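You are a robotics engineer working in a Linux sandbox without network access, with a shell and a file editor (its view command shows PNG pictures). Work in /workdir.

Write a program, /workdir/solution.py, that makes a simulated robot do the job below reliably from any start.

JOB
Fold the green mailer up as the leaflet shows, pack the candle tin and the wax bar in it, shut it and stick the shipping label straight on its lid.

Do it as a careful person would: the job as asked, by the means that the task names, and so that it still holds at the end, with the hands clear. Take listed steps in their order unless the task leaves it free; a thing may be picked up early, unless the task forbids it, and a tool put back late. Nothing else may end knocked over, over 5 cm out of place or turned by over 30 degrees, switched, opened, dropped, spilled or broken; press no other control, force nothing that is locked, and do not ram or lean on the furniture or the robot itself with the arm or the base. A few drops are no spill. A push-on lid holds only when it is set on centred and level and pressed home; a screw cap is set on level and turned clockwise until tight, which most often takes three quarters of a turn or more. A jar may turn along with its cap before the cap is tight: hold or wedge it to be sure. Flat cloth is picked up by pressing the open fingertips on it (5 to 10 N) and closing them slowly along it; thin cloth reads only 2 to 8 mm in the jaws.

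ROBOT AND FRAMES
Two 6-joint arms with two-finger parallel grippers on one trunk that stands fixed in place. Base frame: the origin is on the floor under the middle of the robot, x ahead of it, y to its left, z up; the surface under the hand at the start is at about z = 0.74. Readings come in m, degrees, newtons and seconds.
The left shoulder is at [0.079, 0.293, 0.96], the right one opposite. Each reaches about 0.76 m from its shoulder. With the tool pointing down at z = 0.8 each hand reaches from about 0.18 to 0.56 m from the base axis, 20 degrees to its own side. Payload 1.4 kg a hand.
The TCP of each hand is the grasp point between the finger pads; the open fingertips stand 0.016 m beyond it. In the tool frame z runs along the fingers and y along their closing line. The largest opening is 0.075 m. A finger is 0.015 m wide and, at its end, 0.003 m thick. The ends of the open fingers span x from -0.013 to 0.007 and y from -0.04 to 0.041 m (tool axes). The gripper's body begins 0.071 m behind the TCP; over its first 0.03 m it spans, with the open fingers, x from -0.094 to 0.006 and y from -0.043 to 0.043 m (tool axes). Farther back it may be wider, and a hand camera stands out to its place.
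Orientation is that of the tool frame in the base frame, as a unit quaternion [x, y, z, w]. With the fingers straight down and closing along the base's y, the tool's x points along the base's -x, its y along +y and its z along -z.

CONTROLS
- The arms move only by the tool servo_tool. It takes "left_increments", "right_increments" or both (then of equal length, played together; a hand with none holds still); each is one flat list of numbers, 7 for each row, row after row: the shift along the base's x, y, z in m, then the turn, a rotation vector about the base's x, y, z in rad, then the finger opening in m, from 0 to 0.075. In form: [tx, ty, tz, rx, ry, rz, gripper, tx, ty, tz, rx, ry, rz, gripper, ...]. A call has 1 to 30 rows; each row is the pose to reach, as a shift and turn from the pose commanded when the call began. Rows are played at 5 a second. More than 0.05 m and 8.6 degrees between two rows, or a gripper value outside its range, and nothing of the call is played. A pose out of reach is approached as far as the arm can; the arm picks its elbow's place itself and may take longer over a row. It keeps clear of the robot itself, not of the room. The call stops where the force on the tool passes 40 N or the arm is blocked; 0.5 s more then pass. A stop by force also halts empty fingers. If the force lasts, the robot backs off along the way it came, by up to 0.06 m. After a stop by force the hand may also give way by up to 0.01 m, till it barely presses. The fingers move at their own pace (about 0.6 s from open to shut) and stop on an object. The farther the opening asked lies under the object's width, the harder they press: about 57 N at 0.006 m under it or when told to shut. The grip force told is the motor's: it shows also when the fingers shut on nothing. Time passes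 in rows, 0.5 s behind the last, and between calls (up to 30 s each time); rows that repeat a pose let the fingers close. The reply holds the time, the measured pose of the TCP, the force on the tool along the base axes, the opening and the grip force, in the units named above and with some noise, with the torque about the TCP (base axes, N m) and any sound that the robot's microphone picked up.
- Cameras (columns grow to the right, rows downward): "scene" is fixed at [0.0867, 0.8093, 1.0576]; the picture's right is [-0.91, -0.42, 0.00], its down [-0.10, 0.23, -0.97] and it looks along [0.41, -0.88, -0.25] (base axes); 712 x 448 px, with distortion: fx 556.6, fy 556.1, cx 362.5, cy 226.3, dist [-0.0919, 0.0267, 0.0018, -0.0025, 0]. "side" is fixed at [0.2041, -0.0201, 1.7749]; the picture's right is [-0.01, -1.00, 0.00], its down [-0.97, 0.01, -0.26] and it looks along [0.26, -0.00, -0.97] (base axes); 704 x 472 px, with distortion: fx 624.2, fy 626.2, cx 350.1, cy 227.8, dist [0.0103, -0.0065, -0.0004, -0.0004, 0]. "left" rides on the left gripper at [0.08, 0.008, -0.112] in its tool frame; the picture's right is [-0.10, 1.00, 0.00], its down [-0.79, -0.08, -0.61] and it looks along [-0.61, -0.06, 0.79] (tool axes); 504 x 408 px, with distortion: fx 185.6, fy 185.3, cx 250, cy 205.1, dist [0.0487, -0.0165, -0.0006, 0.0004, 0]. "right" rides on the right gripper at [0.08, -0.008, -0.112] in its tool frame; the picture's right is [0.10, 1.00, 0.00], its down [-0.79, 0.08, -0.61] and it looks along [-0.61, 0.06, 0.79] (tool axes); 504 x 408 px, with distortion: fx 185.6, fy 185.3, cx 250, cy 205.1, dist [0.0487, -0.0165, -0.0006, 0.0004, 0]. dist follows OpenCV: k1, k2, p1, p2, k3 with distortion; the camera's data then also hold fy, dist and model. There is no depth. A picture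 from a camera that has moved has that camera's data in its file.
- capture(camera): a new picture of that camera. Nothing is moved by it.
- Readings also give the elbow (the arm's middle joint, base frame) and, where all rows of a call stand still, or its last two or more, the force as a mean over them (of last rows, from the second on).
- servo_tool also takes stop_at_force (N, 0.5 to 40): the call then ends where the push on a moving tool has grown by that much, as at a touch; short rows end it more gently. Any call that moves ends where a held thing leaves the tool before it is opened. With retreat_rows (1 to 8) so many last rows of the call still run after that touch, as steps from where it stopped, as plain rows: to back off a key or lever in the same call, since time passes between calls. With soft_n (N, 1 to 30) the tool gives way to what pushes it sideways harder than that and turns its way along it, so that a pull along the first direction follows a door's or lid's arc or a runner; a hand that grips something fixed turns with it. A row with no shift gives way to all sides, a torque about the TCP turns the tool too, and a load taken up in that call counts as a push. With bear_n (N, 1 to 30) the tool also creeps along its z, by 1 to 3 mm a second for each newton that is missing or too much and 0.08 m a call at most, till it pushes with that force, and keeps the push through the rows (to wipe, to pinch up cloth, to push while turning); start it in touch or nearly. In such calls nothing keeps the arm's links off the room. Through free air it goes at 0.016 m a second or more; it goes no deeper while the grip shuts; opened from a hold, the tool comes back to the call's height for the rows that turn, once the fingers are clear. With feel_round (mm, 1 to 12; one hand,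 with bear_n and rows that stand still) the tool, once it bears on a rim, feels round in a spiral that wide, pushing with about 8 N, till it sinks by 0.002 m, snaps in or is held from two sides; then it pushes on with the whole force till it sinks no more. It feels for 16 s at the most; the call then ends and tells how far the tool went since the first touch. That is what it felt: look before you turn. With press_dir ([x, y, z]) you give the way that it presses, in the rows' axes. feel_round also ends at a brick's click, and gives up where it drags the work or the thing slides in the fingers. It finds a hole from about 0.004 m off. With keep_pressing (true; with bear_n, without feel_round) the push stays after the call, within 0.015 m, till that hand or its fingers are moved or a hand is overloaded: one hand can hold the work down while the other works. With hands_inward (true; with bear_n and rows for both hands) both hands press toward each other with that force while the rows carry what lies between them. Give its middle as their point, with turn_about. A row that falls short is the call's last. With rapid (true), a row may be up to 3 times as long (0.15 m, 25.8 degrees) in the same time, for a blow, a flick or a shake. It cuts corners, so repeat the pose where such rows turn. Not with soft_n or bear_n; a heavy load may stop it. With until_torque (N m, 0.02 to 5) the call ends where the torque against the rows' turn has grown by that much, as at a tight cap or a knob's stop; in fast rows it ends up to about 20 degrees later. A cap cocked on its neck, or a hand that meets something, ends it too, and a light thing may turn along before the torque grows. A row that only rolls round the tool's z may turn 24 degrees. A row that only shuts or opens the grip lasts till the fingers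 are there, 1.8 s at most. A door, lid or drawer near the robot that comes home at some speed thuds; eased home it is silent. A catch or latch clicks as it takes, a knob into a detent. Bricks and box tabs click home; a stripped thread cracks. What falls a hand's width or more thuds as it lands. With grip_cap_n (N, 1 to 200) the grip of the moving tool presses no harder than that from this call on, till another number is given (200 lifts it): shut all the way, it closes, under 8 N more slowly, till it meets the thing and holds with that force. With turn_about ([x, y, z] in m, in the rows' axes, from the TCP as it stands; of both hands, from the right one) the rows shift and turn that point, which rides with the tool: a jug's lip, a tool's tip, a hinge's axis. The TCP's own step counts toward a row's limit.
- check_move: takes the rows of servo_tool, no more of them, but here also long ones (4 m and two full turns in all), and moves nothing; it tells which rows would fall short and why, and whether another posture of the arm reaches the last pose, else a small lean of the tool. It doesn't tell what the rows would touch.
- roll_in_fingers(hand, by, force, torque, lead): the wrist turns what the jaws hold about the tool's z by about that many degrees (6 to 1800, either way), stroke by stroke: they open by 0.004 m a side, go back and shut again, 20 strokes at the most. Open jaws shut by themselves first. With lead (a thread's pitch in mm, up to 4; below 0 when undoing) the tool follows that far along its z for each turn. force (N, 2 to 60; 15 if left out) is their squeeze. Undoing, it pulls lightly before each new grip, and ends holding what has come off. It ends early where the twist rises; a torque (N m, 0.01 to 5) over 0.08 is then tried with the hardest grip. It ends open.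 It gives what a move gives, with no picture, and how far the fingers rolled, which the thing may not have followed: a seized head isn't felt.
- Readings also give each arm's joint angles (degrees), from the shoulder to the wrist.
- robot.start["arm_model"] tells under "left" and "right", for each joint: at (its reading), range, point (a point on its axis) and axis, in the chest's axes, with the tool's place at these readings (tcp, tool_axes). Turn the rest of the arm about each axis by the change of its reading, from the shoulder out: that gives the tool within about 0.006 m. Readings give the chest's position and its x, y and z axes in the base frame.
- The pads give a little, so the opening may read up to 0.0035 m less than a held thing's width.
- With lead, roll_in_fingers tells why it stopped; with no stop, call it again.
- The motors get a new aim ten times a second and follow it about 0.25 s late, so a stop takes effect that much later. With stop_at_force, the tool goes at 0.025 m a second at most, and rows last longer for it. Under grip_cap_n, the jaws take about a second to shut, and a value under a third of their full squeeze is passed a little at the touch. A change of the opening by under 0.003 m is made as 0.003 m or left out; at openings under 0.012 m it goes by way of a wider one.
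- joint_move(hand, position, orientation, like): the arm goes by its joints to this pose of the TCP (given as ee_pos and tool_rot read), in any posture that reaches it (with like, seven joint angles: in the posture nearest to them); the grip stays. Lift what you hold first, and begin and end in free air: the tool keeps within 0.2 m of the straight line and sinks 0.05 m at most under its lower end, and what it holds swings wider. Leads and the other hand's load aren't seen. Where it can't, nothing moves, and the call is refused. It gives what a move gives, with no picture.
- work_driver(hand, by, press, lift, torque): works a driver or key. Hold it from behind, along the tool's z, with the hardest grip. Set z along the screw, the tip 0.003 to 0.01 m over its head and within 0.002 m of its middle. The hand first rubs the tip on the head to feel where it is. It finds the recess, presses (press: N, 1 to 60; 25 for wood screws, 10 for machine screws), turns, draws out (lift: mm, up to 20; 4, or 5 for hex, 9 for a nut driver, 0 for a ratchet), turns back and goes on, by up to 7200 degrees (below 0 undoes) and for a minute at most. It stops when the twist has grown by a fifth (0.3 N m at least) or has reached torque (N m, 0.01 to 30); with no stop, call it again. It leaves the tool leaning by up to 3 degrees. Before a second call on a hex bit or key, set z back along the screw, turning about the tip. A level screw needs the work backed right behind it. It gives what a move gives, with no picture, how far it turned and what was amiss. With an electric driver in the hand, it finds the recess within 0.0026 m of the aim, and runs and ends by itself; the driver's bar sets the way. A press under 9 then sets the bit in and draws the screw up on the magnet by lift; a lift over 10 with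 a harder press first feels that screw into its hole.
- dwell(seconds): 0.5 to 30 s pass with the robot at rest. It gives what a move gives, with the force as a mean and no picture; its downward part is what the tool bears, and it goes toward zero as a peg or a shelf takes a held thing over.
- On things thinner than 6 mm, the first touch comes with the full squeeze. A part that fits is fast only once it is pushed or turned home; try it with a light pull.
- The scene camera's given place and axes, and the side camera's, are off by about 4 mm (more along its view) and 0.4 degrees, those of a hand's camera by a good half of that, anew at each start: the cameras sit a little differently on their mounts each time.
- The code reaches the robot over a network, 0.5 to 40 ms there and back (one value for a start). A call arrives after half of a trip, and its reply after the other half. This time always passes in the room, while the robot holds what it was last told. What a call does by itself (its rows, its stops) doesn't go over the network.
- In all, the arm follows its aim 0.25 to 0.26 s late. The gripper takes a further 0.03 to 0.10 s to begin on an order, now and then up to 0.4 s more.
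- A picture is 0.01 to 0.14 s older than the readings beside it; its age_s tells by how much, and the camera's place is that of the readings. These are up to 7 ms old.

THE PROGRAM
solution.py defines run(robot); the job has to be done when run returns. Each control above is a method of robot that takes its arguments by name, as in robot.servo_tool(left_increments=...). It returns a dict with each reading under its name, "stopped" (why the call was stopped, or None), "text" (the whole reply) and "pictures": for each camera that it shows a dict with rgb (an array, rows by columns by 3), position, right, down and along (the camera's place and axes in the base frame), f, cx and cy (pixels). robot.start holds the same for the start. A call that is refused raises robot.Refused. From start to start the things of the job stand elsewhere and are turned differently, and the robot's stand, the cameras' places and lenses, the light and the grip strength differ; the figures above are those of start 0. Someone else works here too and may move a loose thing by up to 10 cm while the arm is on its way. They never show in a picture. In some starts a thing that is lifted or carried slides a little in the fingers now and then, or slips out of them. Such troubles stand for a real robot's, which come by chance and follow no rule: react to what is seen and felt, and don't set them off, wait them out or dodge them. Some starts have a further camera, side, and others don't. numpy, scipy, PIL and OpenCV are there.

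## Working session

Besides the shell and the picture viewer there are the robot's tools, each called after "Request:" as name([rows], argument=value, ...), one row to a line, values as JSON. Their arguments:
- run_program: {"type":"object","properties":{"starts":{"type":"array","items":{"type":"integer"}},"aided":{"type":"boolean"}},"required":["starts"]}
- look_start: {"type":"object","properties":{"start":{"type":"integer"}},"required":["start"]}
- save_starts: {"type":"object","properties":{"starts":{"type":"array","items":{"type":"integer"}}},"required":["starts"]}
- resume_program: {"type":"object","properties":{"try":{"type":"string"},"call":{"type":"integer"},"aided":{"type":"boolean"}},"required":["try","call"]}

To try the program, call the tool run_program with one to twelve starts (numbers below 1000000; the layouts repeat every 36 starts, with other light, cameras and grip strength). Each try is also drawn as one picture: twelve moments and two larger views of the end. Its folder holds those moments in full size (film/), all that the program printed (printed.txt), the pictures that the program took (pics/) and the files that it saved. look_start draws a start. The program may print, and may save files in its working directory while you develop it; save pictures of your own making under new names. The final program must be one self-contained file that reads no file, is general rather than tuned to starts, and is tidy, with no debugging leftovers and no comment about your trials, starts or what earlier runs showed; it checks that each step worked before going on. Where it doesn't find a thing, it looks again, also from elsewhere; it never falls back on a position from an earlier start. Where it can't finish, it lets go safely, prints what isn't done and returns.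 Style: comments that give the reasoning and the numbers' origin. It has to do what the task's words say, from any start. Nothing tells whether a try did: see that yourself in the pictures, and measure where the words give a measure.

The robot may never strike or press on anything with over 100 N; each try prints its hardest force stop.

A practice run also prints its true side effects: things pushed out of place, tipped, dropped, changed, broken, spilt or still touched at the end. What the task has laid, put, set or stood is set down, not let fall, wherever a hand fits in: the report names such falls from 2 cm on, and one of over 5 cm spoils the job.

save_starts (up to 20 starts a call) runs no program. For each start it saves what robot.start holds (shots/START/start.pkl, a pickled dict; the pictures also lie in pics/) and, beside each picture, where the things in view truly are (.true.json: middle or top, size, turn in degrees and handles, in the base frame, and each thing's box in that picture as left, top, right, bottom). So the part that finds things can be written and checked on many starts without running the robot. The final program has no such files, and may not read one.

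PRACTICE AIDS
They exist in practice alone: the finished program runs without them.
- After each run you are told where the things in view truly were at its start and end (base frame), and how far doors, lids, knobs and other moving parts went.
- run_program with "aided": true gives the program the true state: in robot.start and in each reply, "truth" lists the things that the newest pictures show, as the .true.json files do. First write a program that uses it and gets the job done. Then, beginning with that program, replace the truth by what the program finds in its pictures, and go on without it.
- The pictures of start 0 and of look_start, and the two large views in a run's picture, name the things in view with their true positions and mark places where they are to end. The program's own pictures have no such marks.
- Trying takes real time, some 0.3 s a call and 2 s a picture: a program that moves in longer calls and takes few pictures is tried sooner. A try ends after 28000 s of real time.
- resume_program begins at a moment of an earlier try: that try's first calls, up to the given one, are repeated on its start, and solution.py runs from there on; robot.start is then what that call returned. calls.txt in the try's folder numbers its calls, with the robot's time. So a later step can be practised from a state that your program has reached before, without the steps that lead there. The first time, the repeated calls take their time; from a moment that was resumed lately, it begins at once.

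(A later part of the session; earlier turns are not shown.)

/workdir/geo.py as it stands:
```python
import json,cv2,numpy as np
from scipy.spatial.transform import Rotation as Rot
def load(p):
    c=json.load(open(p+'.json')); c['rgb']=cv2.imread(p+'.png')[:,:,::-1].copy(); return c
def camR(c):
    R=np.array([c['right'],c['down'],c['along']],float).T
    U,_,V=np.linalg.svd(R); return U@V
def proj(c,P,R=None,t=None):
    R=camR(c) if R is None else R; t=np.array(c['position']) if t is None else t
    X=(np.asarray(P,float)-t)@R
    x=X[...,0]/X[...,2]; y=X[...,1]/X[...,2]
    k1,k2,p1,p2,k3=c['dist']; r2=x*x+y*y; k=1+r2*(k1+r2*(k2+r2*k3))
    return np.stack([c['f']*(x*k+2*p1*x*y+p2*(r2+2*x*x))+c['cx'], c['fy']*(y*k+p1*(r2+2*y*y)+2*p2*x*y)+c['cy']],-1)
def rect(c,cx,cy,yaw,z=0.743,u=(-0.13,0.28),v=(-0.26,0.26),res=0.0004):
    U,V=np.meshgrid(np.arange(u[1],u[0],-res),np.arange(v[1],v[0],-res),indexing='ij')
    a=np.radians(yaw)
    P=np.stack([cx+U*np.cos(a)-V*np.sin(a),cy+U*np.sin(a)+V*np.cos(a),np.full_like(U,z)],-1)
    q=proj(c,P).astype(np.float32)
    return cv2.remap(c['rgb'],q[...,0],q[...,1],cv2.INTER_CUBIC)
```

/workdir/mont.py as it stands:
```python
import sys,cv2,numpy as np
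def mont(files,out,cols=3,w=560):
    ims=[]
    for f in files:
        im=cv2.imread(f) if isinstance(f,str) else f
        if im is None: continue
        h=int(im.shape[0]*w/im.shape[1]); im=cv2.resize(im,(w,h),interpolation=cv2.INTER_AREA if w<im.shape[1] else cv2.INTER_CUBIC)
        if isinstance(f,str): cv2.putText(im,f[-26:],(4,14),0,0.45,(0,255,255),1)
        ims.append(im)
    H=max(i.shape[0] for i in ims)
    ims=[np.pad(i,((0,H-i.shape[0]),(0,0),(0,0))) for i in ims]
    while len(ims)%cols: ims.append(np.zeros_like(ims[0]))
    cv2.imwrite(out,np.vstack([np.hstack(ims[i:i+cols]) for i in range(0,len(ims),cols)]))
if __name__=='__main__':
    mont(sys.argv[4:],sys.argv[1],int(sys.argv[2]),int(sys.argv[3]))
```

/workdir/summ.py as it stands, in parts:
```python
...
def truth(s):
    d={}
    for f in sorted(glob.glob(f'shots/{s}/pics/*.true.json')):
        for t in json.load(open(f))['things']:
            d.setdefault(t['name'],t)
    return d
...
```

View /workdir/v/a.png

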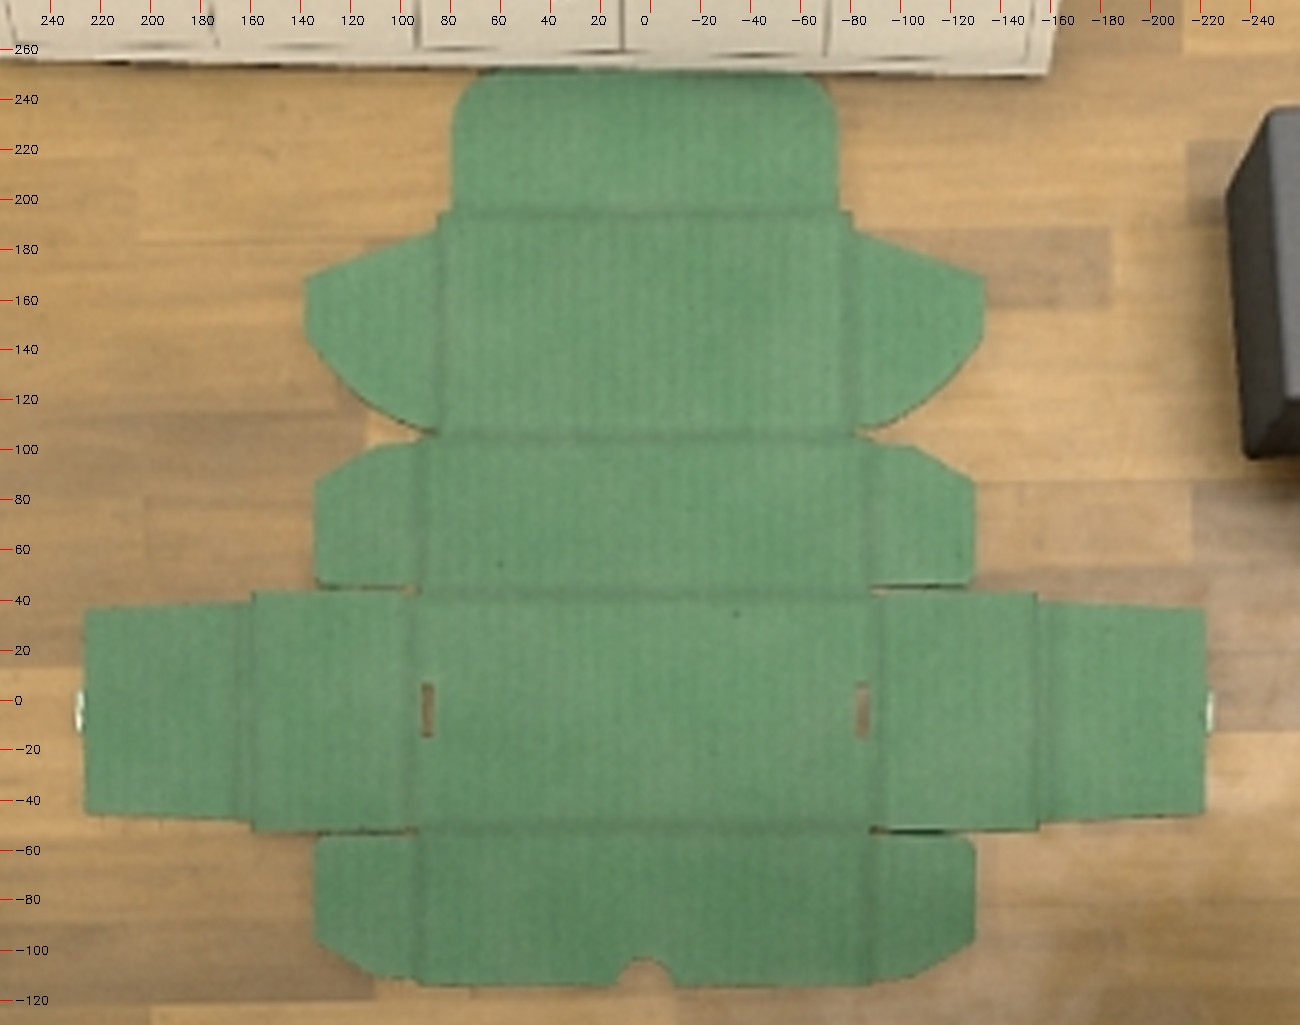

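```bash
cd /workdir; cat > dev.py <<'E'
"""development helpers"""
import numpy as np, cv2, json, pickle
from scipy.spatial.transform import Rotation as Rot
np.set_printoptions(precision=4,suppress=True,linewidth=160)
DOWN=np.diag([-1.,1.,-1.])
def rz(a): return Rot.from_euler('z',a,degrees=True).as_matrix()
def ry(a): return Rot.from_euler('y',a,degrees=True).as_matrix()
def rx(a): return Rot.from_euler('x',a,degrees=True).as_matrix()
def rv(R): return Rot.from_matrix(R).as_rotvec()
def mat(v): return Rot.from_rotvec(v).as_matrix()
SH={'green mailer ':'','left':'L','right':'R',' front ear':'fe',' back ear':'be',' inner wall':'in',' outer wall':'out',' wall top':'top',' lid wing':'wing','front wall':'F','back wall':'B','tuck flap':'tuck'}
def short(n):
    for k,v in SH.items(): n=n.replace(k,v)
    return n
class Bot:
    def __init__(s,robot):
        s.r=robot; s.last=robot.start; s.p={};s.R={};s.cp={};s.cR={};s.gap={};s.truth={}
        if 'left_ee_pos' not in s.last: s.last=robot.dwell(seconds=0.5)
        s.read(s.last)
        for h in ('left','right'):
            s.cp[h]=s.p[h].copy(); s.cR[h]=s.R[h].copy(); s.gap[h]=min(0.075,max(0,s.last[h+'_finger_gap']))
    def read(s,r):
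        if 'left_ee_pos' in r:
            s.last=r
            for h in ('left','right'):
                s.p[h]=np.array(r[h+'_ee_pos']); s.R[h]=Rot.from_quat(r[h+'_tool_rot']).as_matrix()
        s.now={}
        for t in r.get('truth',[]) or []: s.truth[t['name']]=t; s.now[t['name']]=t
        return r
    def angles(s):
        o=' '.join('%s=%.0f'%(short(n),t['now']) for n,t in sorted(s.now.items()) if 'now' in t)
        m=s.now.get('green mailer')
        return o+(' | box %s yaw %s tilt %s'%(m['centre'],m['yaw'],m['tilt']) if m else '')
    def path(s,step=0.03,turn=7.,**kw):
        """left=[(p,R,gap),...] waypoints; both lists of equal length"""
        way={h:kw.pop(h) for h in ('left','right') if h in kw}
        n=len(next(iter(way.values())))
        seq={h:[] for h in way}; cur={h:(s.cp[h],s.cR[h],s.gap[h]) for h in way}
        for i in range(n):
            tg={}
            k=1
            for h in way:
                w=list(way[h][i])+[None]*3
                tg[h]=tuple(c if x is None else (np.array(x,float) if j<2 else x) for j,(x,c) in enumerate(zip(w[:3],cur[h])))
                k=max(k,int(np.ceil(np.linalg.norm(tg[h][0]-cur[h][0])/step-1e-6)),int(np.ceil(np.degrees(np.linalg.norm(rv(tg[h][1]@cur[h][1].T)))/turn-1e-6)))
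            for h in way:
                d=rv(tg[h][1]@cur[h][1].T)
                for j in range(1,k+1):
                    f=j/k; seq[h].append((cur[h][0]+f*(tg[h][0]-cur[h][0]),mat(f*d)@cur[h][1],cur[h][2]+f*(tg[h][2]-cur[h][2])))
            cur=tg
        N=len(next(iter(seq.values())))
        for a in range(0,N,30):
            args={}
            for h in way:
                rows=[]
                for p,R,g in seq[h][a:a+30]:
                    rows+=[float(x) for x in (*(p-s.cp[h]),*rv(R@s.cR[h].T),min(0.075,max(0,g)))]
                args[h+'_increments']=rows
            r=s.read(s.r.servo_tool(**args,**kw))
            for h in way: s.cp[h],s.cR[h],s.gap[h]=seq[h][a:a+30][-1]
            if r['stopped']:
                print('STOP',r['stopped'])
                for h in way: s.cp[h]=s.p[h].copy(); s.cR[h]=s.R[h].copy()
                break
        return r
    def go(s,h,p=None,R=None,gap=None,**kw): return s.path(**{h:[(p,R,gap)]},**kw)
    def by(s,h,d,gap=None,**kw): return s.go(h,s.cp[h]+np.array(d),None,gap,**kw)
    def pic(s,cam):
        r=s.read(s.r.capture(camera=cam)); return r['pictures'][cam]
    def st(s,h,tag=''):
        l=s.last
        print(tag,h[0],'t',l['time'],'p',s.p[h],'err',np.round((s.p[h]-s.cp[h])*1000,1),'rot',np.round(np.degrees(rv(s.R[h]@s.cR[h].T)),1),'F',l[h+'_force'],'gap',l[h+'_finger_gap'],l[h+'_grip_force'],l.get('sound',''))
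E
cat > solution.py <<'E'
import sys; sys.path.insert(0,'/workdir')
from dev import *
def run(robot):
    b=Bot(robot)
    P=np.array([0.24,0.53,0.90])
    b.go('left',[0.35,0.45,0.95]); b.go('left',P)
    for a in (25,-65,-20,70):
        b.go('left',P,rz(a)@DOWN,0.075); b.st('left'); b.pic('scene')
        b.path(left=[(P,None,0)]*5); b.pic('scene')
    b.pic('left')
    b.path(left=[(P,None,0.02)]*5); b.pic('left')
    b.path(left=[(P,None,0.075)]*5); b.pic('left')
    print(b.last['text'])
E
```

```text
(no output)
```

Request:
run_program(starts=[0], aided=true)

```text
start 0: the program ran to its end; ended at 25 s after 23 calls; force stops 0; side effects: none; picture: runs/004_start0/film.png
truly, at the start (base frame, m): green mailer middle [0.432, -0.019, 0.741], turned -91.0 degrees; candle tin middle [0.351, 0.291, 0.75], turned -88.0 degrees; green mailer inside top [0.436, -0.02, 0.743], turned -91.0 degrees; wax bar middle [0.488, 0.309, 0.749], turned -94.0 degrees; shipping label middle [0.538, -0.319, 0.815], turned -87.0 degrees; green mailer right front ear middle [0.354, -0.128, 0.741], turned to -0.0 degrees (shut 90.0, open 0.0); green mailer front wall middle [0.354, -0.018, 0.741], turned to 0.0 degrees (shut 90.0, open 0.0); green mailer left inner wall middle [0.435, 0.174, 0.741], turned to -0.0 degrees (shut 90.0, open 0.0); green mailer left front ear middle [0.358, 0.092, 0.741], turned to -0.0 degrees (shut 90.0, open 0.0); green mailer left wall top middle [0.435, 0.14, 0.741], turned to -0.0 degrees (shut 90.0, open 0.0); green mailer left outer wall middle [0.434, 0.106, 0.741], turned to -0.0 degrees (shut 90.0, open 0.0); green mailer right outer wall middle [0.43, -0.144, 0.741], turned to -0.0 degrees (shut 90.0, open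 0.0); green mailer right wall top middle [0.43, -0.179, 0.741], turned to -0.0 degrees (shut 90.0, open 0.0); green mailer right inner wall middle [0.429, -0.213, 0.741], turned to -0.0 degrees (shut 90.0, open 0.0); green mailer left back ear middle [0.51, 0.089, 0.741], turned to 0.0 degrees (shut 90.0, open 0.0); green mailer right back ear middle [0.507, -0.131, 0.741], turned to 0.0 degrees (shut 90.0, open 0.0)
truly, at the end (base frame, m): green mailer middle [0.432, -0.019, 0.741], turned -91.0 degrees; candle tin middle [0.351, 0.291, 0.75], turned -88.0 degrees; green mailer inside top [0.436, -0.02, 0.743], turned -91.0 degrees; wax bar middle [0.488, 0.309, 0.749], turned -94.0 degrees; shipping label middle [0.538, -0.319, 0.815], turned -87.0 degrees; green mailer right front ear middle [0.354, -0.128, 0.741], turned to -0.0 degrees (shut 90.0, open 0.0); green mailer front wall middle [0.354, -0.018, 0.741], turned to 0.0 degrees (shut 90.0, open 0.0); folded teal t-shirt middle [0.442, 0.535, 0.771], turned -89.0 degrees; green mailer right outer wall middle [0.43, -0.144, 0.741], turned to -0.0 degrees (shut 90.0, open 0.0); folded blue t-shirt middle [0.445, 0.54, 0.75], turned -91.0 degrees; green mailer right wall top middle [0.43, -0.179, 0.741], turned to -0.0 degrees (shut 90.0, open 0.0); green mailer right inner wall middle [0.429, -0.213, 0.741], turned to -0.0 degrees (shut 90.0, open 0.0); green mailer right back ear middle [0.507, -0.131, 0.741], turned to 0.0 degrees (shut 90.0, open 0.0); green mailer left front ear middle [0.358, 0.092, 0.741], turned to -0.0 degrees (shut 90.0, open 0.0); green mailer back wall middle [0.51, -0.021, 0.741], turned to -0.0 degrees (shut 90.0, open 0.0); green mailer left outer wall middle [0.434, 0.106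, 0.741], turned to -0.0 degrees (shut 90.0, open 0.0)
truly, parts that move: green mailer right front ear turns from 90 (shut) to 0 (open) degrees: -0 at the start, -0 to -0 on the way, -0 at the end; green mailer front wall turns from 90 (shut) to 0 (open) degrees: 0 at the start, 0 to 0 on the way, 0 at the end; green mailer left inner wall turns from 90 (shut) to 0 (open) degrees: -0 at the start, -0 to -0 on the way, -0 at the end; green mailer left front ear turns from 90 (shut) to 0 (open) degrees: -0 at the start, -0 to -0 on the way, -0 at the end; green mailer left wall top turns from 90 (shut) to 0 (open) degrees: -0 at the start, -0 to -0 on the way, -0 at the end; green mailer left outer wall turns from 90 (shut) to 0 (open) degrees: -0 at the start, -0 to -0 on the way, -0 at the end; green mailer right outer wall turns from 90 (shut) to 0 (open) degrees: -0 at the start, -0 to -0 on the way, -0 at the end; green mailer right wall top turns from 90 (shut) to 0 (open) degrees: -0 at the start, -0 to -0 on the way, -0 at the end
 l t 5.2 p [0.2403 0.5303 0.901 ] err [0.3 0.3 1. ] rot [ 0.5 -0.1 -1.7] F [-1.6, -3.0, -0.2] gap 0.075 0.1 
 l t 10.3 p [0.2379 0.5286 0.9001] err [-2.1 -1.4  0.1] rot [-0.2  0.5  1.8] F [2.4, 2.0, 0.9] gap 0.0748 0.0 
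 l t 14.4 p [0.2413 0.532  0.9005] err [1.3 2.  0.5] rot [ 0.3 -0.2 -1.8] F [-2.0, -2.4, -1.0] gap 0.075 0.0 
 l t 19.5 p [0.2397 0.5299 0.8994] err [-0.3 -0.1 -0.6] rot [ 0.3  0.  -1.8] F [3.3, 3.2, -0.2] gap 0.0748 0.0 
time: 25.1
left_ee_pos: [0.24, 0.5295, 0.8995]
left_tool_rot: [-0.569, 0.822, 0.002, 0.0]
left_force: [0.7, -0.2, -1.5]
left_mean force: [-0.18, -0.49, -1.21]
left_torque: [0.02, -0.04, -0.02]
left_finger_gap: 0.0745
left_grip_force: 0.1
left_joint angles: [-54.1, 15.9, 0.0, 104.9, 59.1, 90.2, 15.4]
left_elbow: [0.1138, 0.375, 1.2142]
right_ee_pos: [0.3216, -0.0937, 0.9562]
right_tool_rot: [-0.005, 1.0, 0.002, 0.003]
right_force: [0.3, 0.3, 0.2]
right_mean force: [-0.09, -0.17, -0.1]
right_torque: [0.02, 0.01, -0.04]
right_finger_gap: 0.075
right_grip_force: 0.1
right_joint angles: [34.1, 21.0, 0.0, 84.9, 73.5, 90.0, 33.6]
right_elbow: [0.155, -0.2362, 1.206]
left joints allow a turn about the tool's z of: [140.0, -100.0]
chest position: [-0.0, -0.0001, 0.9599]
chest axes: [[1.0, 0.0, 0.0], [0.0, 1.0, 0.0], [0.0, 0.0, 1.0]]
```

```bash
cd /workdir; python3 - <<'E'
import cv2,glob
from mont import mont
fs=sorted(glob.glob('runs/004_start0/pics/*_scene.png'))[1:]
mont([cv2.imread(f)[60:448,150:600] for f in fs],'v/a.png',4,480)
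fs=sorted(glob.glob('runs/004_start0/pics/*_left.png'))[1:]
mont(fs,'v/b.png',3,600)
E
```

```text
(no output)
```

View /workdir/v/a.png

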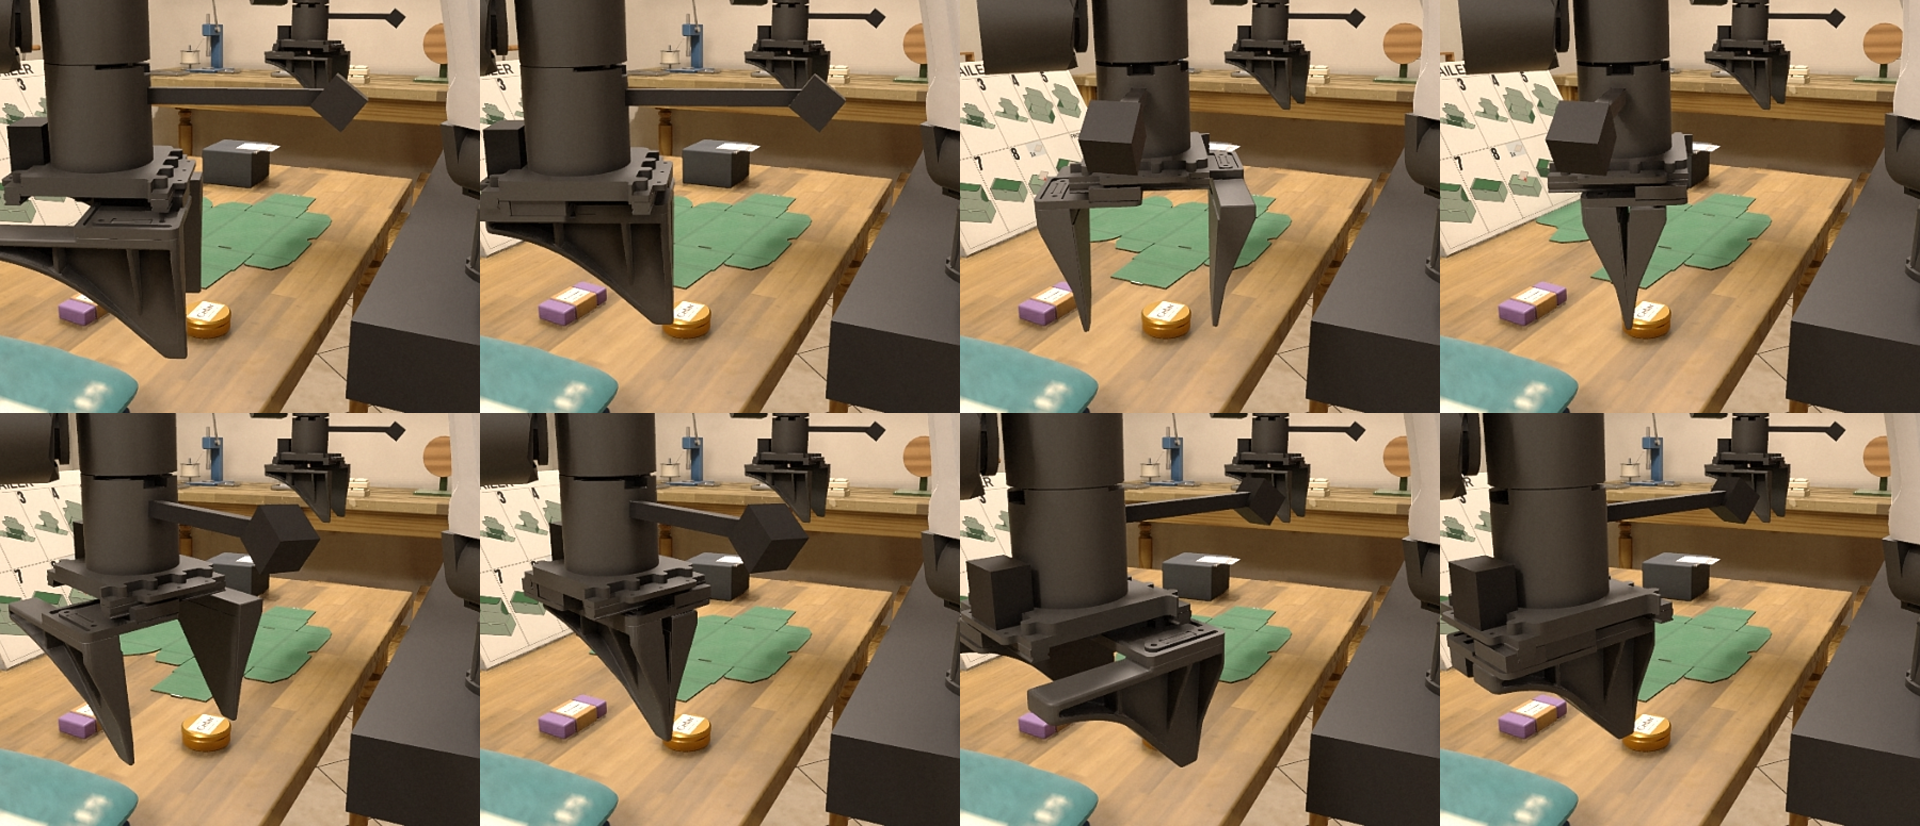

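View /workdir/v/b.png

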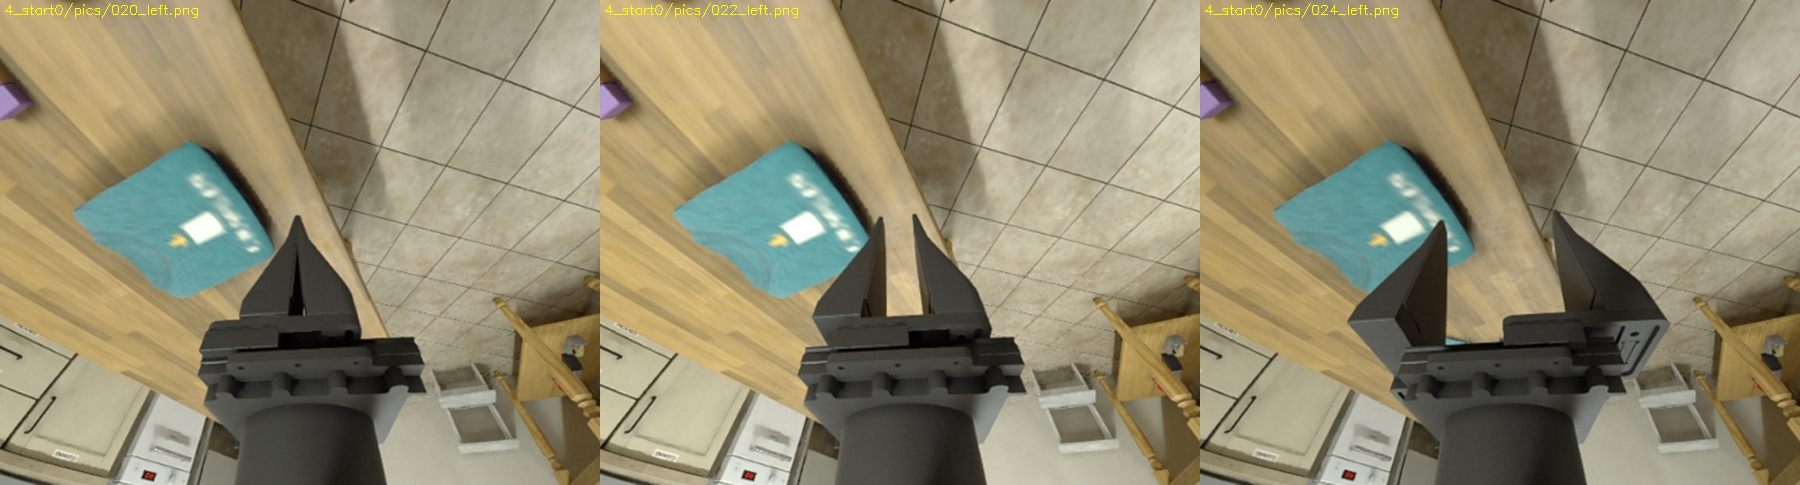

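```bash
cd /workdir; cat > solution.py <<'E'
import sys; sys.path.insert(0,'/workdir')
from dev import *
def run(robot):
    b=Bot(robot); log=[]
    rng=np.random.default_rng(1)
    b.path(left=[([0.3,0.42,0.97],)],right=[([0.3,-0.42,0.97],)])
    for c in ('side','scene'):
        if c in robot.start['pictures']: log.append((c,b.pic(c),dict(b.last)))
    m=np.array(b.truth['green mailer']['centre'])
    for h,sg in (('left',1),('right',-1)):
        for i in range(22):
            for _ in range(50):
                p=m+np.array([rng.uniform(-0.08,0.08),sg*rng.uniform(-0.06,0.16),rng.uniform(0.08,0.17)])
                yaw=-sg*rng.uniform(-30,110)
                R=rx(rng.uniform(-35,35))@ry(rng.uniform(-35,20))@rz(yaw)@DOWN
                ck=robot.check_move(**{h+'_increments':[float(x) for x in (*(p-b.cp[h]),*rv(R@b.cR[h].T),0.075)]})
                if 'short' not in ck['text']: break
            b.go(h,p,R,0.075); b.st(h)
            log.append((h,b.pic(h),dict(b.last)))
        b.go(h,[0.3,sg*0.42,0.97],DOWN)
    pickle.dump((robot.start['arm_model'],b.truth,log),open('log.pkl','wb'))
E
python3 - <<'E'
from geo import *
import glob
fs=sorted(glob.glob('runs/004_start0/pics/*_scene.png'))[1:]
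def rz(a): return Rot.from_euler('z',a,degrees=True).as_matrix()
D=np.diag([-1.,1,-1])
out=[]
for f,a,ax in ((fs[1],25-1.7,0),(fs[3],-65+1.8,1),(fs[2],-65+1.8,1)):
    c=load(f[:-4]); R=rz(a)@D; P0=np.array([0.24,0.53,0.90])
    Z,X=np.meshgrid(np.arange(-0.15,0.03,0.0002),np.arange(-0.1,0.05,0.0002) if ax==0 else np.arange(-0.07,0.07,0.0002),indexing='ij')
    L=np.zeros(Z.shape+(3,)); L[...,2]=Z; L[...,ax]=X
    if ax==1: L[...,0]=0.006
    q=proj(c,L@R.T+P0).astype(np.float32)
    im=cv2.remap(c['rgb'],q[...,0],q[...,1],cv2.INTER_CUBIC)[:,:,::-1]
    im=np.ascontiguousarray((255*(im/255.)**0.6).astype(np.uint8))
    for z in range(-150,30,10):
        y=int((z+150)/0.2); cv2.line(im,(0,y),(im.shape[1],y),(0,255,255),1) if z%20==0 else None; cv2.putText(im,str(z),(0,y),0,0.4,(0,0,255),1)
    for x in range(int(X.min()*1000),int(X.max()*1000),10):
        xx=int((x-X.min()*1000)/0.2); cv2.line(im,(xx,0),(xx,im.shape[0]),(0,255,255),1) if x%20==0 else None; cv2.putText(im,str(x),(xx,890),0,0.4,(0,0,255),1)
    out.append(im)
cv2.imwrite('v/a.png',np.hstack(out[:2]))
E
```

```text
(no output)
```

View /workdir/v/a.png

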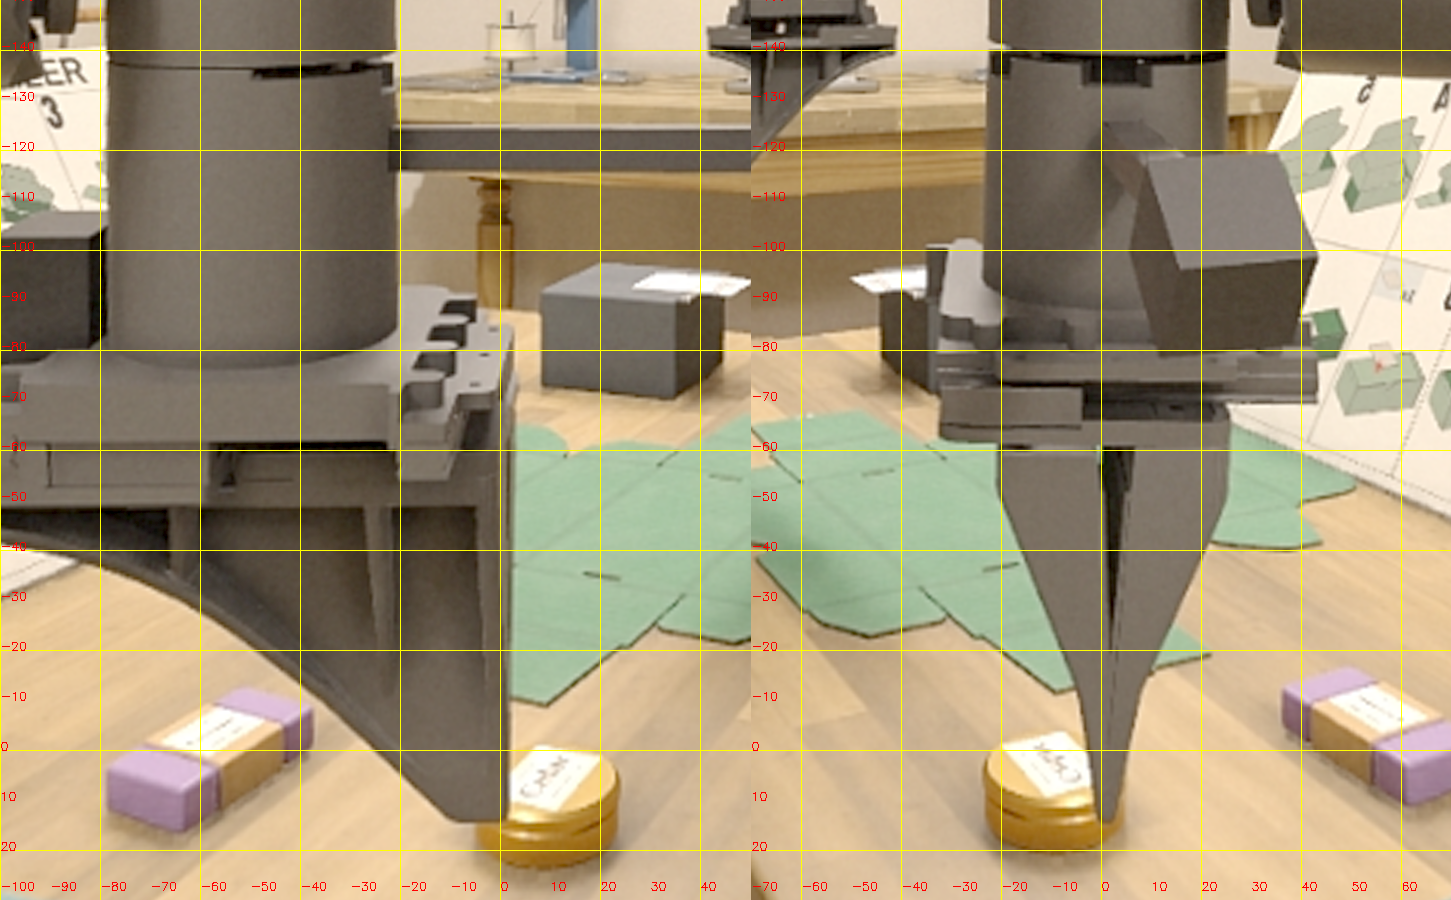

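Request:
run_program(starts=[0,2], aided=true)

```text
start 0: the program ran to its end; ended at 114 s after 158 calls; force stops 0; side effects: none; picture: runs/005_start0/film.png
truly, at the start (base frame, m): green mailer middle [0.432, -0.019, 0.741], turned -91.0 degrees; candle tin middle [0.351, 0.291, 0.75], turned -88.0 degrees; green mailer inside top [0.436, -0.02, 0.743], turned -91.0 degrees; wax bar middle [0.488, 0.309, 0.749], turned -94.0 degrees; shipping label middle [0.538, -0.319, 0.815], turned -87.0 degrees; green mailer right front ear middle [0.354, -0.128, 0.741], turned to -0.0 degrees (shut 90.0, open 0.0); green mailer front wall middle [0.354, -0.018, 0.741], turned to 0.0 degrees (shut 90.0, open 0.0); green mailer left inner wall middle [0.435, 0.174, 0.741], turned to -0.0 degrees (shut 90.0, open 0.0); green mailer left front ear middle [0.358, 0.092, 0.741], turned to -0.0 degrees (shut 90.0, open 0.0); green mailer left wall top middle [0.435, 0.14, 0.741], turned to -0.0 degrees (shut 90.0, open 0.0); green mailer left outer wall middle [0.434, 0.106, 0.741], turned to -0.0 degrees (shut 90.0, open 0.0); green mailer right outer wall middle [0.43, -0.144, 0.741], turned to -0.0 degrees (shut 90.0, open 0.0); green mailer right wall top middle [0.43, -0.179, 0.741], turned to -0.0 degrees (shut 90.0, open 0.0); green mailer right inner wall middle [0.429, -0.213, 0.741], turned to -0.0 degrees (shut 90.0, open 0.0); green mailer left back ear middle [0.51, 0.089, 0.741], turned to 0.0 degrees (shut 90.0, open 0.0); green mailer right back ear middle [0.507, -0.131, 0.741], turned to 0.0 degrees (shut 90.0, open 0.0)
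truly, at the end (base frame, m): green mailer middle [0.432, -0.019, 0.741], turned -91.0 degrees; candle tin middle [0.351, 0.291, 0.75], turned -88.0 degrees; green mailer inside top [0.436, -0.02, 0.743], turned -91.0 degrees; wax bar middle [0.488, 0.309, 0.749], turned -94.0 degrees; shipping label middle [0.538, -0.319, 0.815], turned -87.0 degrees; folded teal t-shirt middle [0.442, 0.535, 0.771], turned -89.0 degrees; folded blue t-shirt middle [0.445, 0.54, 0.75], turned -91.0 degrees; green mailer right inner wall middle [0.429, -0.213, 0.741], turned to -0.0 degrees (shut 90.0, open 0.0); green mailer right wall top middle [0.43, -0.179, 0.741], turned to -0.0 degrees (shut 90.0, open 0.0); label feeder middle [0.582, -0.317, 0.777], turned -87.0 degrees; green mailer left inner wall middle [0.435, 0.174, 0.741], turned to -0.0 degrees (shut 90.0, open 0.0); green mailer right front ear middle [0.354, -0.128, 0.741], turned to -0.0 degrees (shut 90.0, open 0.0); green mailer right outer wall middle [0.43, -0.144, 0.741], turned to -0.0 degrees (shut 90.0, open 0.0); green mailer left wall top middle [0.435, 0.14, 0.741], turned to -0.0 degrees (shut 90.0, open 0.0); green mailer left front ear middle [0.358, 0.092, 0.741], turned to -0.0 degrees (shut 90.0, open 0.0); green mailer left outer wall middle [0.434, 0.106, 0.741], turned to -0.0 degrees (shut 90.0, open 0.0)
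truly, parts that move: green mailer right front ear turns from 90 (shut) to 0 (open) degrees: -0 at the start, -0 to -0 on the way, -0 at the end; green mailer front wall turns from 90 (shut) to 0 (open) degrees: 0 at the start, 0 to 0 on the way, 0 at the end; green mailer left inner wall turns from 90 (shut) to 0 (open) degrees: -0 at the start, -0 to -0 on the way, -0 at the end; green mailer left front ear turns from 90 (shut) to 0 (open) degrees: -0 at the start, -0 to -0 on the way, -0 at the end; green mailer left wall top turns from 90 (shut) to 0 (open) degrees: -0 at the start, -0 to -0 on the way, -0 at the end; green mailer left outer wall turns from 90 (shut) to 0 (open) degrees: -0 at the start, -0 to -0 on the way, -0 at the end; green mailer right outer wall turns from 90 (shut) to 0 (open) degrees: -0 at the start, -0 to -0 on the way, -0 at the end; green mailer right wall top turns from 90 (shut) to 0 (open) degrees: -0 at the start, -0 to -0 on the way, -0 at the end
075 0.1 
 r t 61.5 p [ 0.373  -0.0728  0.8335] err [-3.7 -1.5 -0.5] rot [ 1.   1.1 -0.8] F [-2.3, -2.6, 0.8] gap 0.075 0.2 
 r t 63.2 p [ 0.5019 -0.1419  0.8776] err [-2.8 -7.7 -3.8] rot [-1.6  0.8 -2.1] F [-2.1, -1.3, 0.5] gap 0.075 0.1 
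 r t 65.2 p [ 0.3757 -0.0311  0.8292] err [ 4.8  7.2 -0.2] rot [ 2.3 -0.4  1.6] F [-1.8, -3.9, 0.9] gap 0.075 0.1 
 r t 66.6 p [0.3969 0.0122 0.8845] err [-1.2 -7.3 -3.2] rot [-1.4  0.7 -0.9] F [2.6, 4.3, 0.1] gap 0.075 0.1 
 r t 68.4 p [ 0.421  -0.1081  0.8349] err [ 0.3  1.6 -0.2] rot [0.8 0.6 0.8] F [-3.8, -4.2, 0.7] gap 0.075 0.0 
 r t 70.8 p [ 0.3863 -0.0526  0.8618] err [-0.3 -2.4 -0.9] rot [-0.1 -0.7 -1.5] F [2.5, 4.0, -0.5] gap 0.075 0.1 
 r t 72.3 p [0.4891 0.0232 0.8333] err [ 4.9 -4.2  3.9] rot [-0.2 -1.9 -1.4] F [-4.4, -4.3, 0.8] gap 0.075 0.0 
 r t 73.9 p [ 0.3719 -0.0408  0.8477] err [-1.2  3.3 -3.8] rot [0.6 1.4 1.3] F [1.7, 3.8, -2.0] gap 0.075 0.1 
 r t 77.6 p [ 0.4987 -0.0992  0.8323] err [-1.6 -3.3  0.8] rot [-1.3  0.3  1. ] F [-4.0, -2.5, 0.6] gap 0.075 0.0 
 r t 81.2 p [ 0.4586 -0.0947  0.825 ] err [ 5.5 -0.1  1.1] rot [-0.4 -1.1 -1.6] F [-6.2, -2.7, 0.4] gap 0.075 0.1 
 r t 83.8 p [ 0.4517 -0.1656  0.8492] err [-3.6  1.7 -3.2] rot [0.8 2.  0.5] F [1.7, 1.0, -0.6] gap 0.075 0.1 
 r t 85.9 p [ 0.3984 -0.0839  0.868 ] err [ 2.1 -3.8 -3.2] rot [-1.2 -0.3  1.3] F [2.4, 1.1, -1.4] gap 0.075 0.3 
 r t 88.5 p [ 0.4514 -0.0176  0.8597] err [ 0.1 -3.6  2.8] rot [-0.5 -0.4 -1.7] F [-4.3, -4.0, 0.0] gap 0.075 0.1 
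 r t 92.8 p [0.359  0.0275 0.8367] err [-3.4 -2.  -3.3] rot [-0.8  0.8  0.9] F [2.4, 0.3, -2.0] gap 0.075 0.0 
 r t 95.2 p [0.4154 0.038  0.877 ] err [ 4.9  9.9 -1.6] rot [ 3.2 -0.8  0.5] F [-2.8, -5.0, 1.0] gap 0.075 0.0 
 r t 97.8 p [ 0.3869 -0.012   0.8661] err [3.4 0.6 0.6] rot [ 0.1 -1.4 -1.5] F [-5.6, -4.7, -2.3] gap 0.075 0.1 
 r t 99.9 p [ 0.3803 -0.1311  0.8437] err [-5.8 -0.8 -2.3] rot [-0.1  1.7 -1.9] F [1.7, 2.5, -1.4] gap 0.075 0.2 
 r t 101.9 p [ 0.3775 -0.0659  0.854 ] err [-2.4 -0.2 -0.9] rot [-0.4  1.1  1.7] F [-2.8, -3.7, 0.6] gap 0.075 0.1 
 r t 103.9 p [0.494  0.0309 0.8979] err [8.7 1.3 2.4] rot [ 0.2 -2.1 -1.1] F [-7.0, -3.5, -0.6] gap 0.075 0.2 
 r t 105.9 p [ 0.3795 -0.0527  0.8598] err [ 1.8  3.5 -0.7] rot [1.2 0.2 0.9] F [2.5, 1.5, 0.8] gap 0.075 0.1 
 r t 108.2 p [ 0.4662 -0.145   0.8521] err [ 3.6 -2.7 -1.1] rot [-1.3 -1.4 -1.9] F [-6.0, -2.0, 0.5] gap 0.075 0.0 
 r t 111.0 p [ 0.3833 -0.0581  0.8558] err [-0.3  5.9  0.1] rot [1.2 1.1 1.7] F [-2.1, -3.2, 0.2] gap 0.075 0.1

start 2: the program ran to its end; ended at 119 s after 169 calls; force stops 0; side effects: none; picture: runs/005_start2/film.png
truly, at the start (base frame, m): green mailer middle [0.474, -0.016, 0.741], turned -78.0 degrees; candle tin middle [0.685, 0.241, 0.75], turned -6.0 degrees; green mailer inside top [0.478, -0.015, 0.743], turned -78.0 degrees; wax bar middle [0.546, 0.28, 0.749], turned 140.0 degrees; shipping label middle [0.536, -0.326, 0.815], turned -71.0 degrees; green mailer front wall middle [0.398, -0.032, 0.741], turned to 0.0 degrees (shut 90.0, open 0.0); green mailer right front ear middle [0.423, -0.139, 0.741], turned to -0.0 degrees (shut 90.0, open 0.0); green mailer right outer wall middle [0.501, -0.138, 0.741], turned to -0.0 degrees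 (shut 90.0, open 0.0); green mailer left front ear middle [0.377, 0.076, 0.741], turned to -0.0 degrees (shut 90.0, open 0.0); green mailer right wall top middle [0.508, -0.172, 0.741], turned to -0.0 degrees (shut 90.0, open 0.0); green mailer right inner wall middle [0.515, -0.205, 0.741], turned to -0.0 degrees (shut 90.0, open 0.0); green mailer left outer wall middle [0.448, 0.106, 0.741], turned to -0.0 degrees (shut 90.0, open 0.0); green mailer right back ear middle [0.572, -0.107, 0.741], turned to 0.0 degrees (shut 90.0, open 0.0); green mailer back wall middle [0.551, 0.001, 0.741], turned to -0.0 degrees (shut 90.0, open 0.0); green mailer left wall top middle [0.441, 0.141, 0.741], turned to -0.0 degrees (shut 90.0, open 0.0); green mailer left back ear middle [0.526, 0.108, 0.741], turned to 0.0 degrees (shut 90.0, open 0.0)
truly, at the end (base frame, m): green mailer middle [0.474, -0.016, 0.741], turned -78.0 degrees; candle tin middle [0.685, 0.241, 0.75], turned -6.0 degrees; green mailer inside top [0.478, -0.015, 0.743], turned -78.0 degrees; wax bar middle [0.546, 0.28, 0.749], turned 140.0 degrees; shipping label middle [0.536, -0.326, 0.815], turned -71.0 degrees; folded teal t-shirt middle [0.542, 0.585, 0.771], turned -89.0 degrees; label feeder middle [0.577, -0.312, 0.777], turned -71.0 degrees; folded blue t-shirt middle [0.545, 0.589, 0.75], turned -91.0 degrees; green mailer left inner wall middle [0.434, 0.174, 0.741], turned to -0.0 degrees (shut 90.0, open 0.0); green mailer right inner wall middle [0.515, -0.205, 0.741], turned to -0.0 degrees (shut 90.0, open 0.0); green mailer right front ear middle [0.423, -0.139, 0.741], turned to -0.0 degrees (shut 90.0, open 0.0); green mailer right wall top middle [0.508, -0.172, 0.741], turned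 to -0.0 degrees (shut 90.0, open 0.0); green mailer left wall top middle [0.441, 0.141, 0.741], turned to -0.0 degrees (shut 90.0, open 0.0); green mailer right outer wall middle [0.501, -0.138, 0.741], turned to -0.0 degrees (shut 90.0, open 0.0); green mailer left outer wall middle [0.448, 0.106, 0.741], turned to -0.0 degrees (shut 90.0, open 0.0); green mailer left front ear middle [0.377, 0.076, 0.741], turned to -0.0 degrees (shut 90.0, open 0.0)
truly, parts that move: green mailer front wall turns from 90 (shut) to 0 (open) degrees: 0 at the start, 0 to 0 on the way, 0 at the end; green mailer right front ear turns from 90 (shut) to 0 (open) degrees: -0 at the start, -0 to -0 on the way, -0 at the end; green mailer right outer wall turns from 90 (shut) to 0 (open) degrees: -0 at the start, -0 to -0 on the way, -0 at the end; green mailer left front ear turns from 90 (shut) to 0 (open) degrees: -0 at the start, -0 to -0 on the way, -0 at the end; green mailer right wall top turns from 90 (shut) to 0 (open) degrees: -0 at the start, -0 to -0 on the way, -0 at the end; green mailer right inner wall turns from 90 (shut) to 0 (open) degrees: -0 at the start, -0 to -0 on the way, -0 at the end; green mailer left outer wall turns from 90 (shut) to 0 (open) degrees: -0 at the start, -0 to -0 on the way, -0 at the end; green mailer right back ear turns from 90 (shut) to 0 (open) degrees: 0 at the start, 0 to 0 on the way, 0 at the end
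 [ 0.4243 -0.048   0.8612] err [-4.3 -0.8 -1.5] rot [ 0.8  0.9 -1. ] F [-2.1, -4.0, 1.3] gap 0.075 0.1 
 r t 65.2 p [0.5335 0.0298 0.8342] err [ 7.3 -0.6  4.8] rot [-0.1 -2.1 -1.4] F [-4.2, -3.2, 1.4] gap 0.075 0.0 
 r t 66.8 p [ 0.4129 -0.0399  0.8461] err [-2.2  1.2 -5.4] rot [-0.3  2.2  1.5] F [2.0, 2.7, -1.6] gap 0.075 0.1 
 r t 71.0 p [ 0.5414 -0.0949  0.8329] err [-0.9 -2.   1.4] rot [-0.8  0.2  0.6] F [-2.1, -0.9, 2.0] gap 0.075 0.0 
 r t 74.8 p [ 0.4935 -0.1643  0.8471] err [-3.8  0.  -5.3] rot [ 0.8  1.  -1.3] F [4.7, 4.2, -1.5] gap 0.075 0.0 
 r t 77.0 p [ 0.442  -0.0785  0.8702] err [ 3.7 -1.4 -1. ] rot [-0.9 -0.6  1.4] F [-1.0, -1.4, -1.0] gap 0.075 0.1 
 r t 79.7 p [ 0.4944 -0.0117  0.8593] err [ 1.1 -0.7  2.4] rot [-0.1 -0.7 -1.5] F [-4.7, -3.3, 0.1] gap 0.075 0.1 
 r t 83.9 p [0.3996 0.0304 0.834 ] err [-4.8 -2.1 -6. ] rot [-1.3  0.8  1.9] F [2.8, 2.5, -2.3] gap 0.075 0.0 
 r t 86.5 p [0.4629 0.0467 0.8799] err [10.4 15.6  1.3] rot [ 6.3 -3.2  1. ] F [-2.2, -4.3, -0.1] gap 0.075 0.1 
 r t 89.2 p [ 0.4275 -0.0086  0.8651] err [ 2.   1.  -0.4] rot [ 1.6 -0.2 -2.1] F [-6.7, -4.7, -0.7] gap 0.075 0.1 
 r t 91.4 p [ 0.4191 -0.1314  0.8425] err [-9.  -4.1 -3.5] rot [-0.5  3.4 -2.7] F [3.4, 2.0, -1.1] gap 0.075 0.0 
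 r t 93.4 p [ 0.4179 -0.065   0.8534] err [-4.  -2.3 -1.5] rot [0.4 2.5 1.6] F [-0.1, -2.0, 0.6] gap 0.075 0.1 
 r t 95.2 p [ 0.4272 -0.0494  0.8568] err [ 7.5  3.8 -3.7] rot [ 1.8 -1.5 -1.2] F [-7.9, -5.3, 0.6] gap 0.075 0.1 
 r t 96.9 p [ 0.4173 -0.0635  0.8519] err [-8.3 -2.5 -3.8] rot [ 0.6  4.2 -0.2] F [3.3, 4.3, -0.7] gap 0.075 0.0 
 r t 99.1 p [ 0.4703 -0.0976  0.8559] err [ 0.  -0.9  0.3] rot [-0.1  0.3 -2.9] F [-1.6, -2.0, 0.5] gap 0.075 0.1 
 r t 103.4 p [ 0.453  -0.0356  0.9036] err [-5.2 -2.4 -5.1] rot [0.9 1.  2.2] F [4.0, 2.6, 0.7] gap 0.075 0.0 
 r t 106.0 p [ 0.4053 -0.0058  0.9059] err [-3.4 -3.6 -4.4] rot [ 0.7  2.8 -1.3] F [3.3, 3.1, 0.3] gap 0.075 0.1 
 r t 108.9 p [ 0.439  -0.0404  0.8686] err [ 3.3  1.7 -0.4] rot [ 2.6 -1.2  1.5] F [-4.2, -3.3, 0.0] gap 0.075 0.0 
 r t 111.3 p [ 0.4654 -0.1369  0.8745] err [-4.2 -4.9 -4.4] rot [ 0.3  2.8 -1.9] F [4.1, 1.5, -0.5] gap 0.075 0.1 
 r t 112.7 p [ 0.4074 -0.0393  0.8327] err [-3.3  3.3 -0.6] rot [2.7 1.7 1.7] F [-3.3, -4.1, -0.5] gap 0.075 0.0 
 r t 114.7 p [ 0.5092 -0.0808  0.8605] err [ 0.6 -2.4  1.4] rot [ 0.3  1.2 -2.2] F [-4.3, -2.4, -0.1] gap 0.075 0.1 
 r t 116.5 p [ 0.4205 -0.1534  0.8331] err [-0.2  4.  -2.1] rot [1.7 1.6 0.3] F [-4.7, -3.0, 0.8] gap 0.075 0.0
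```

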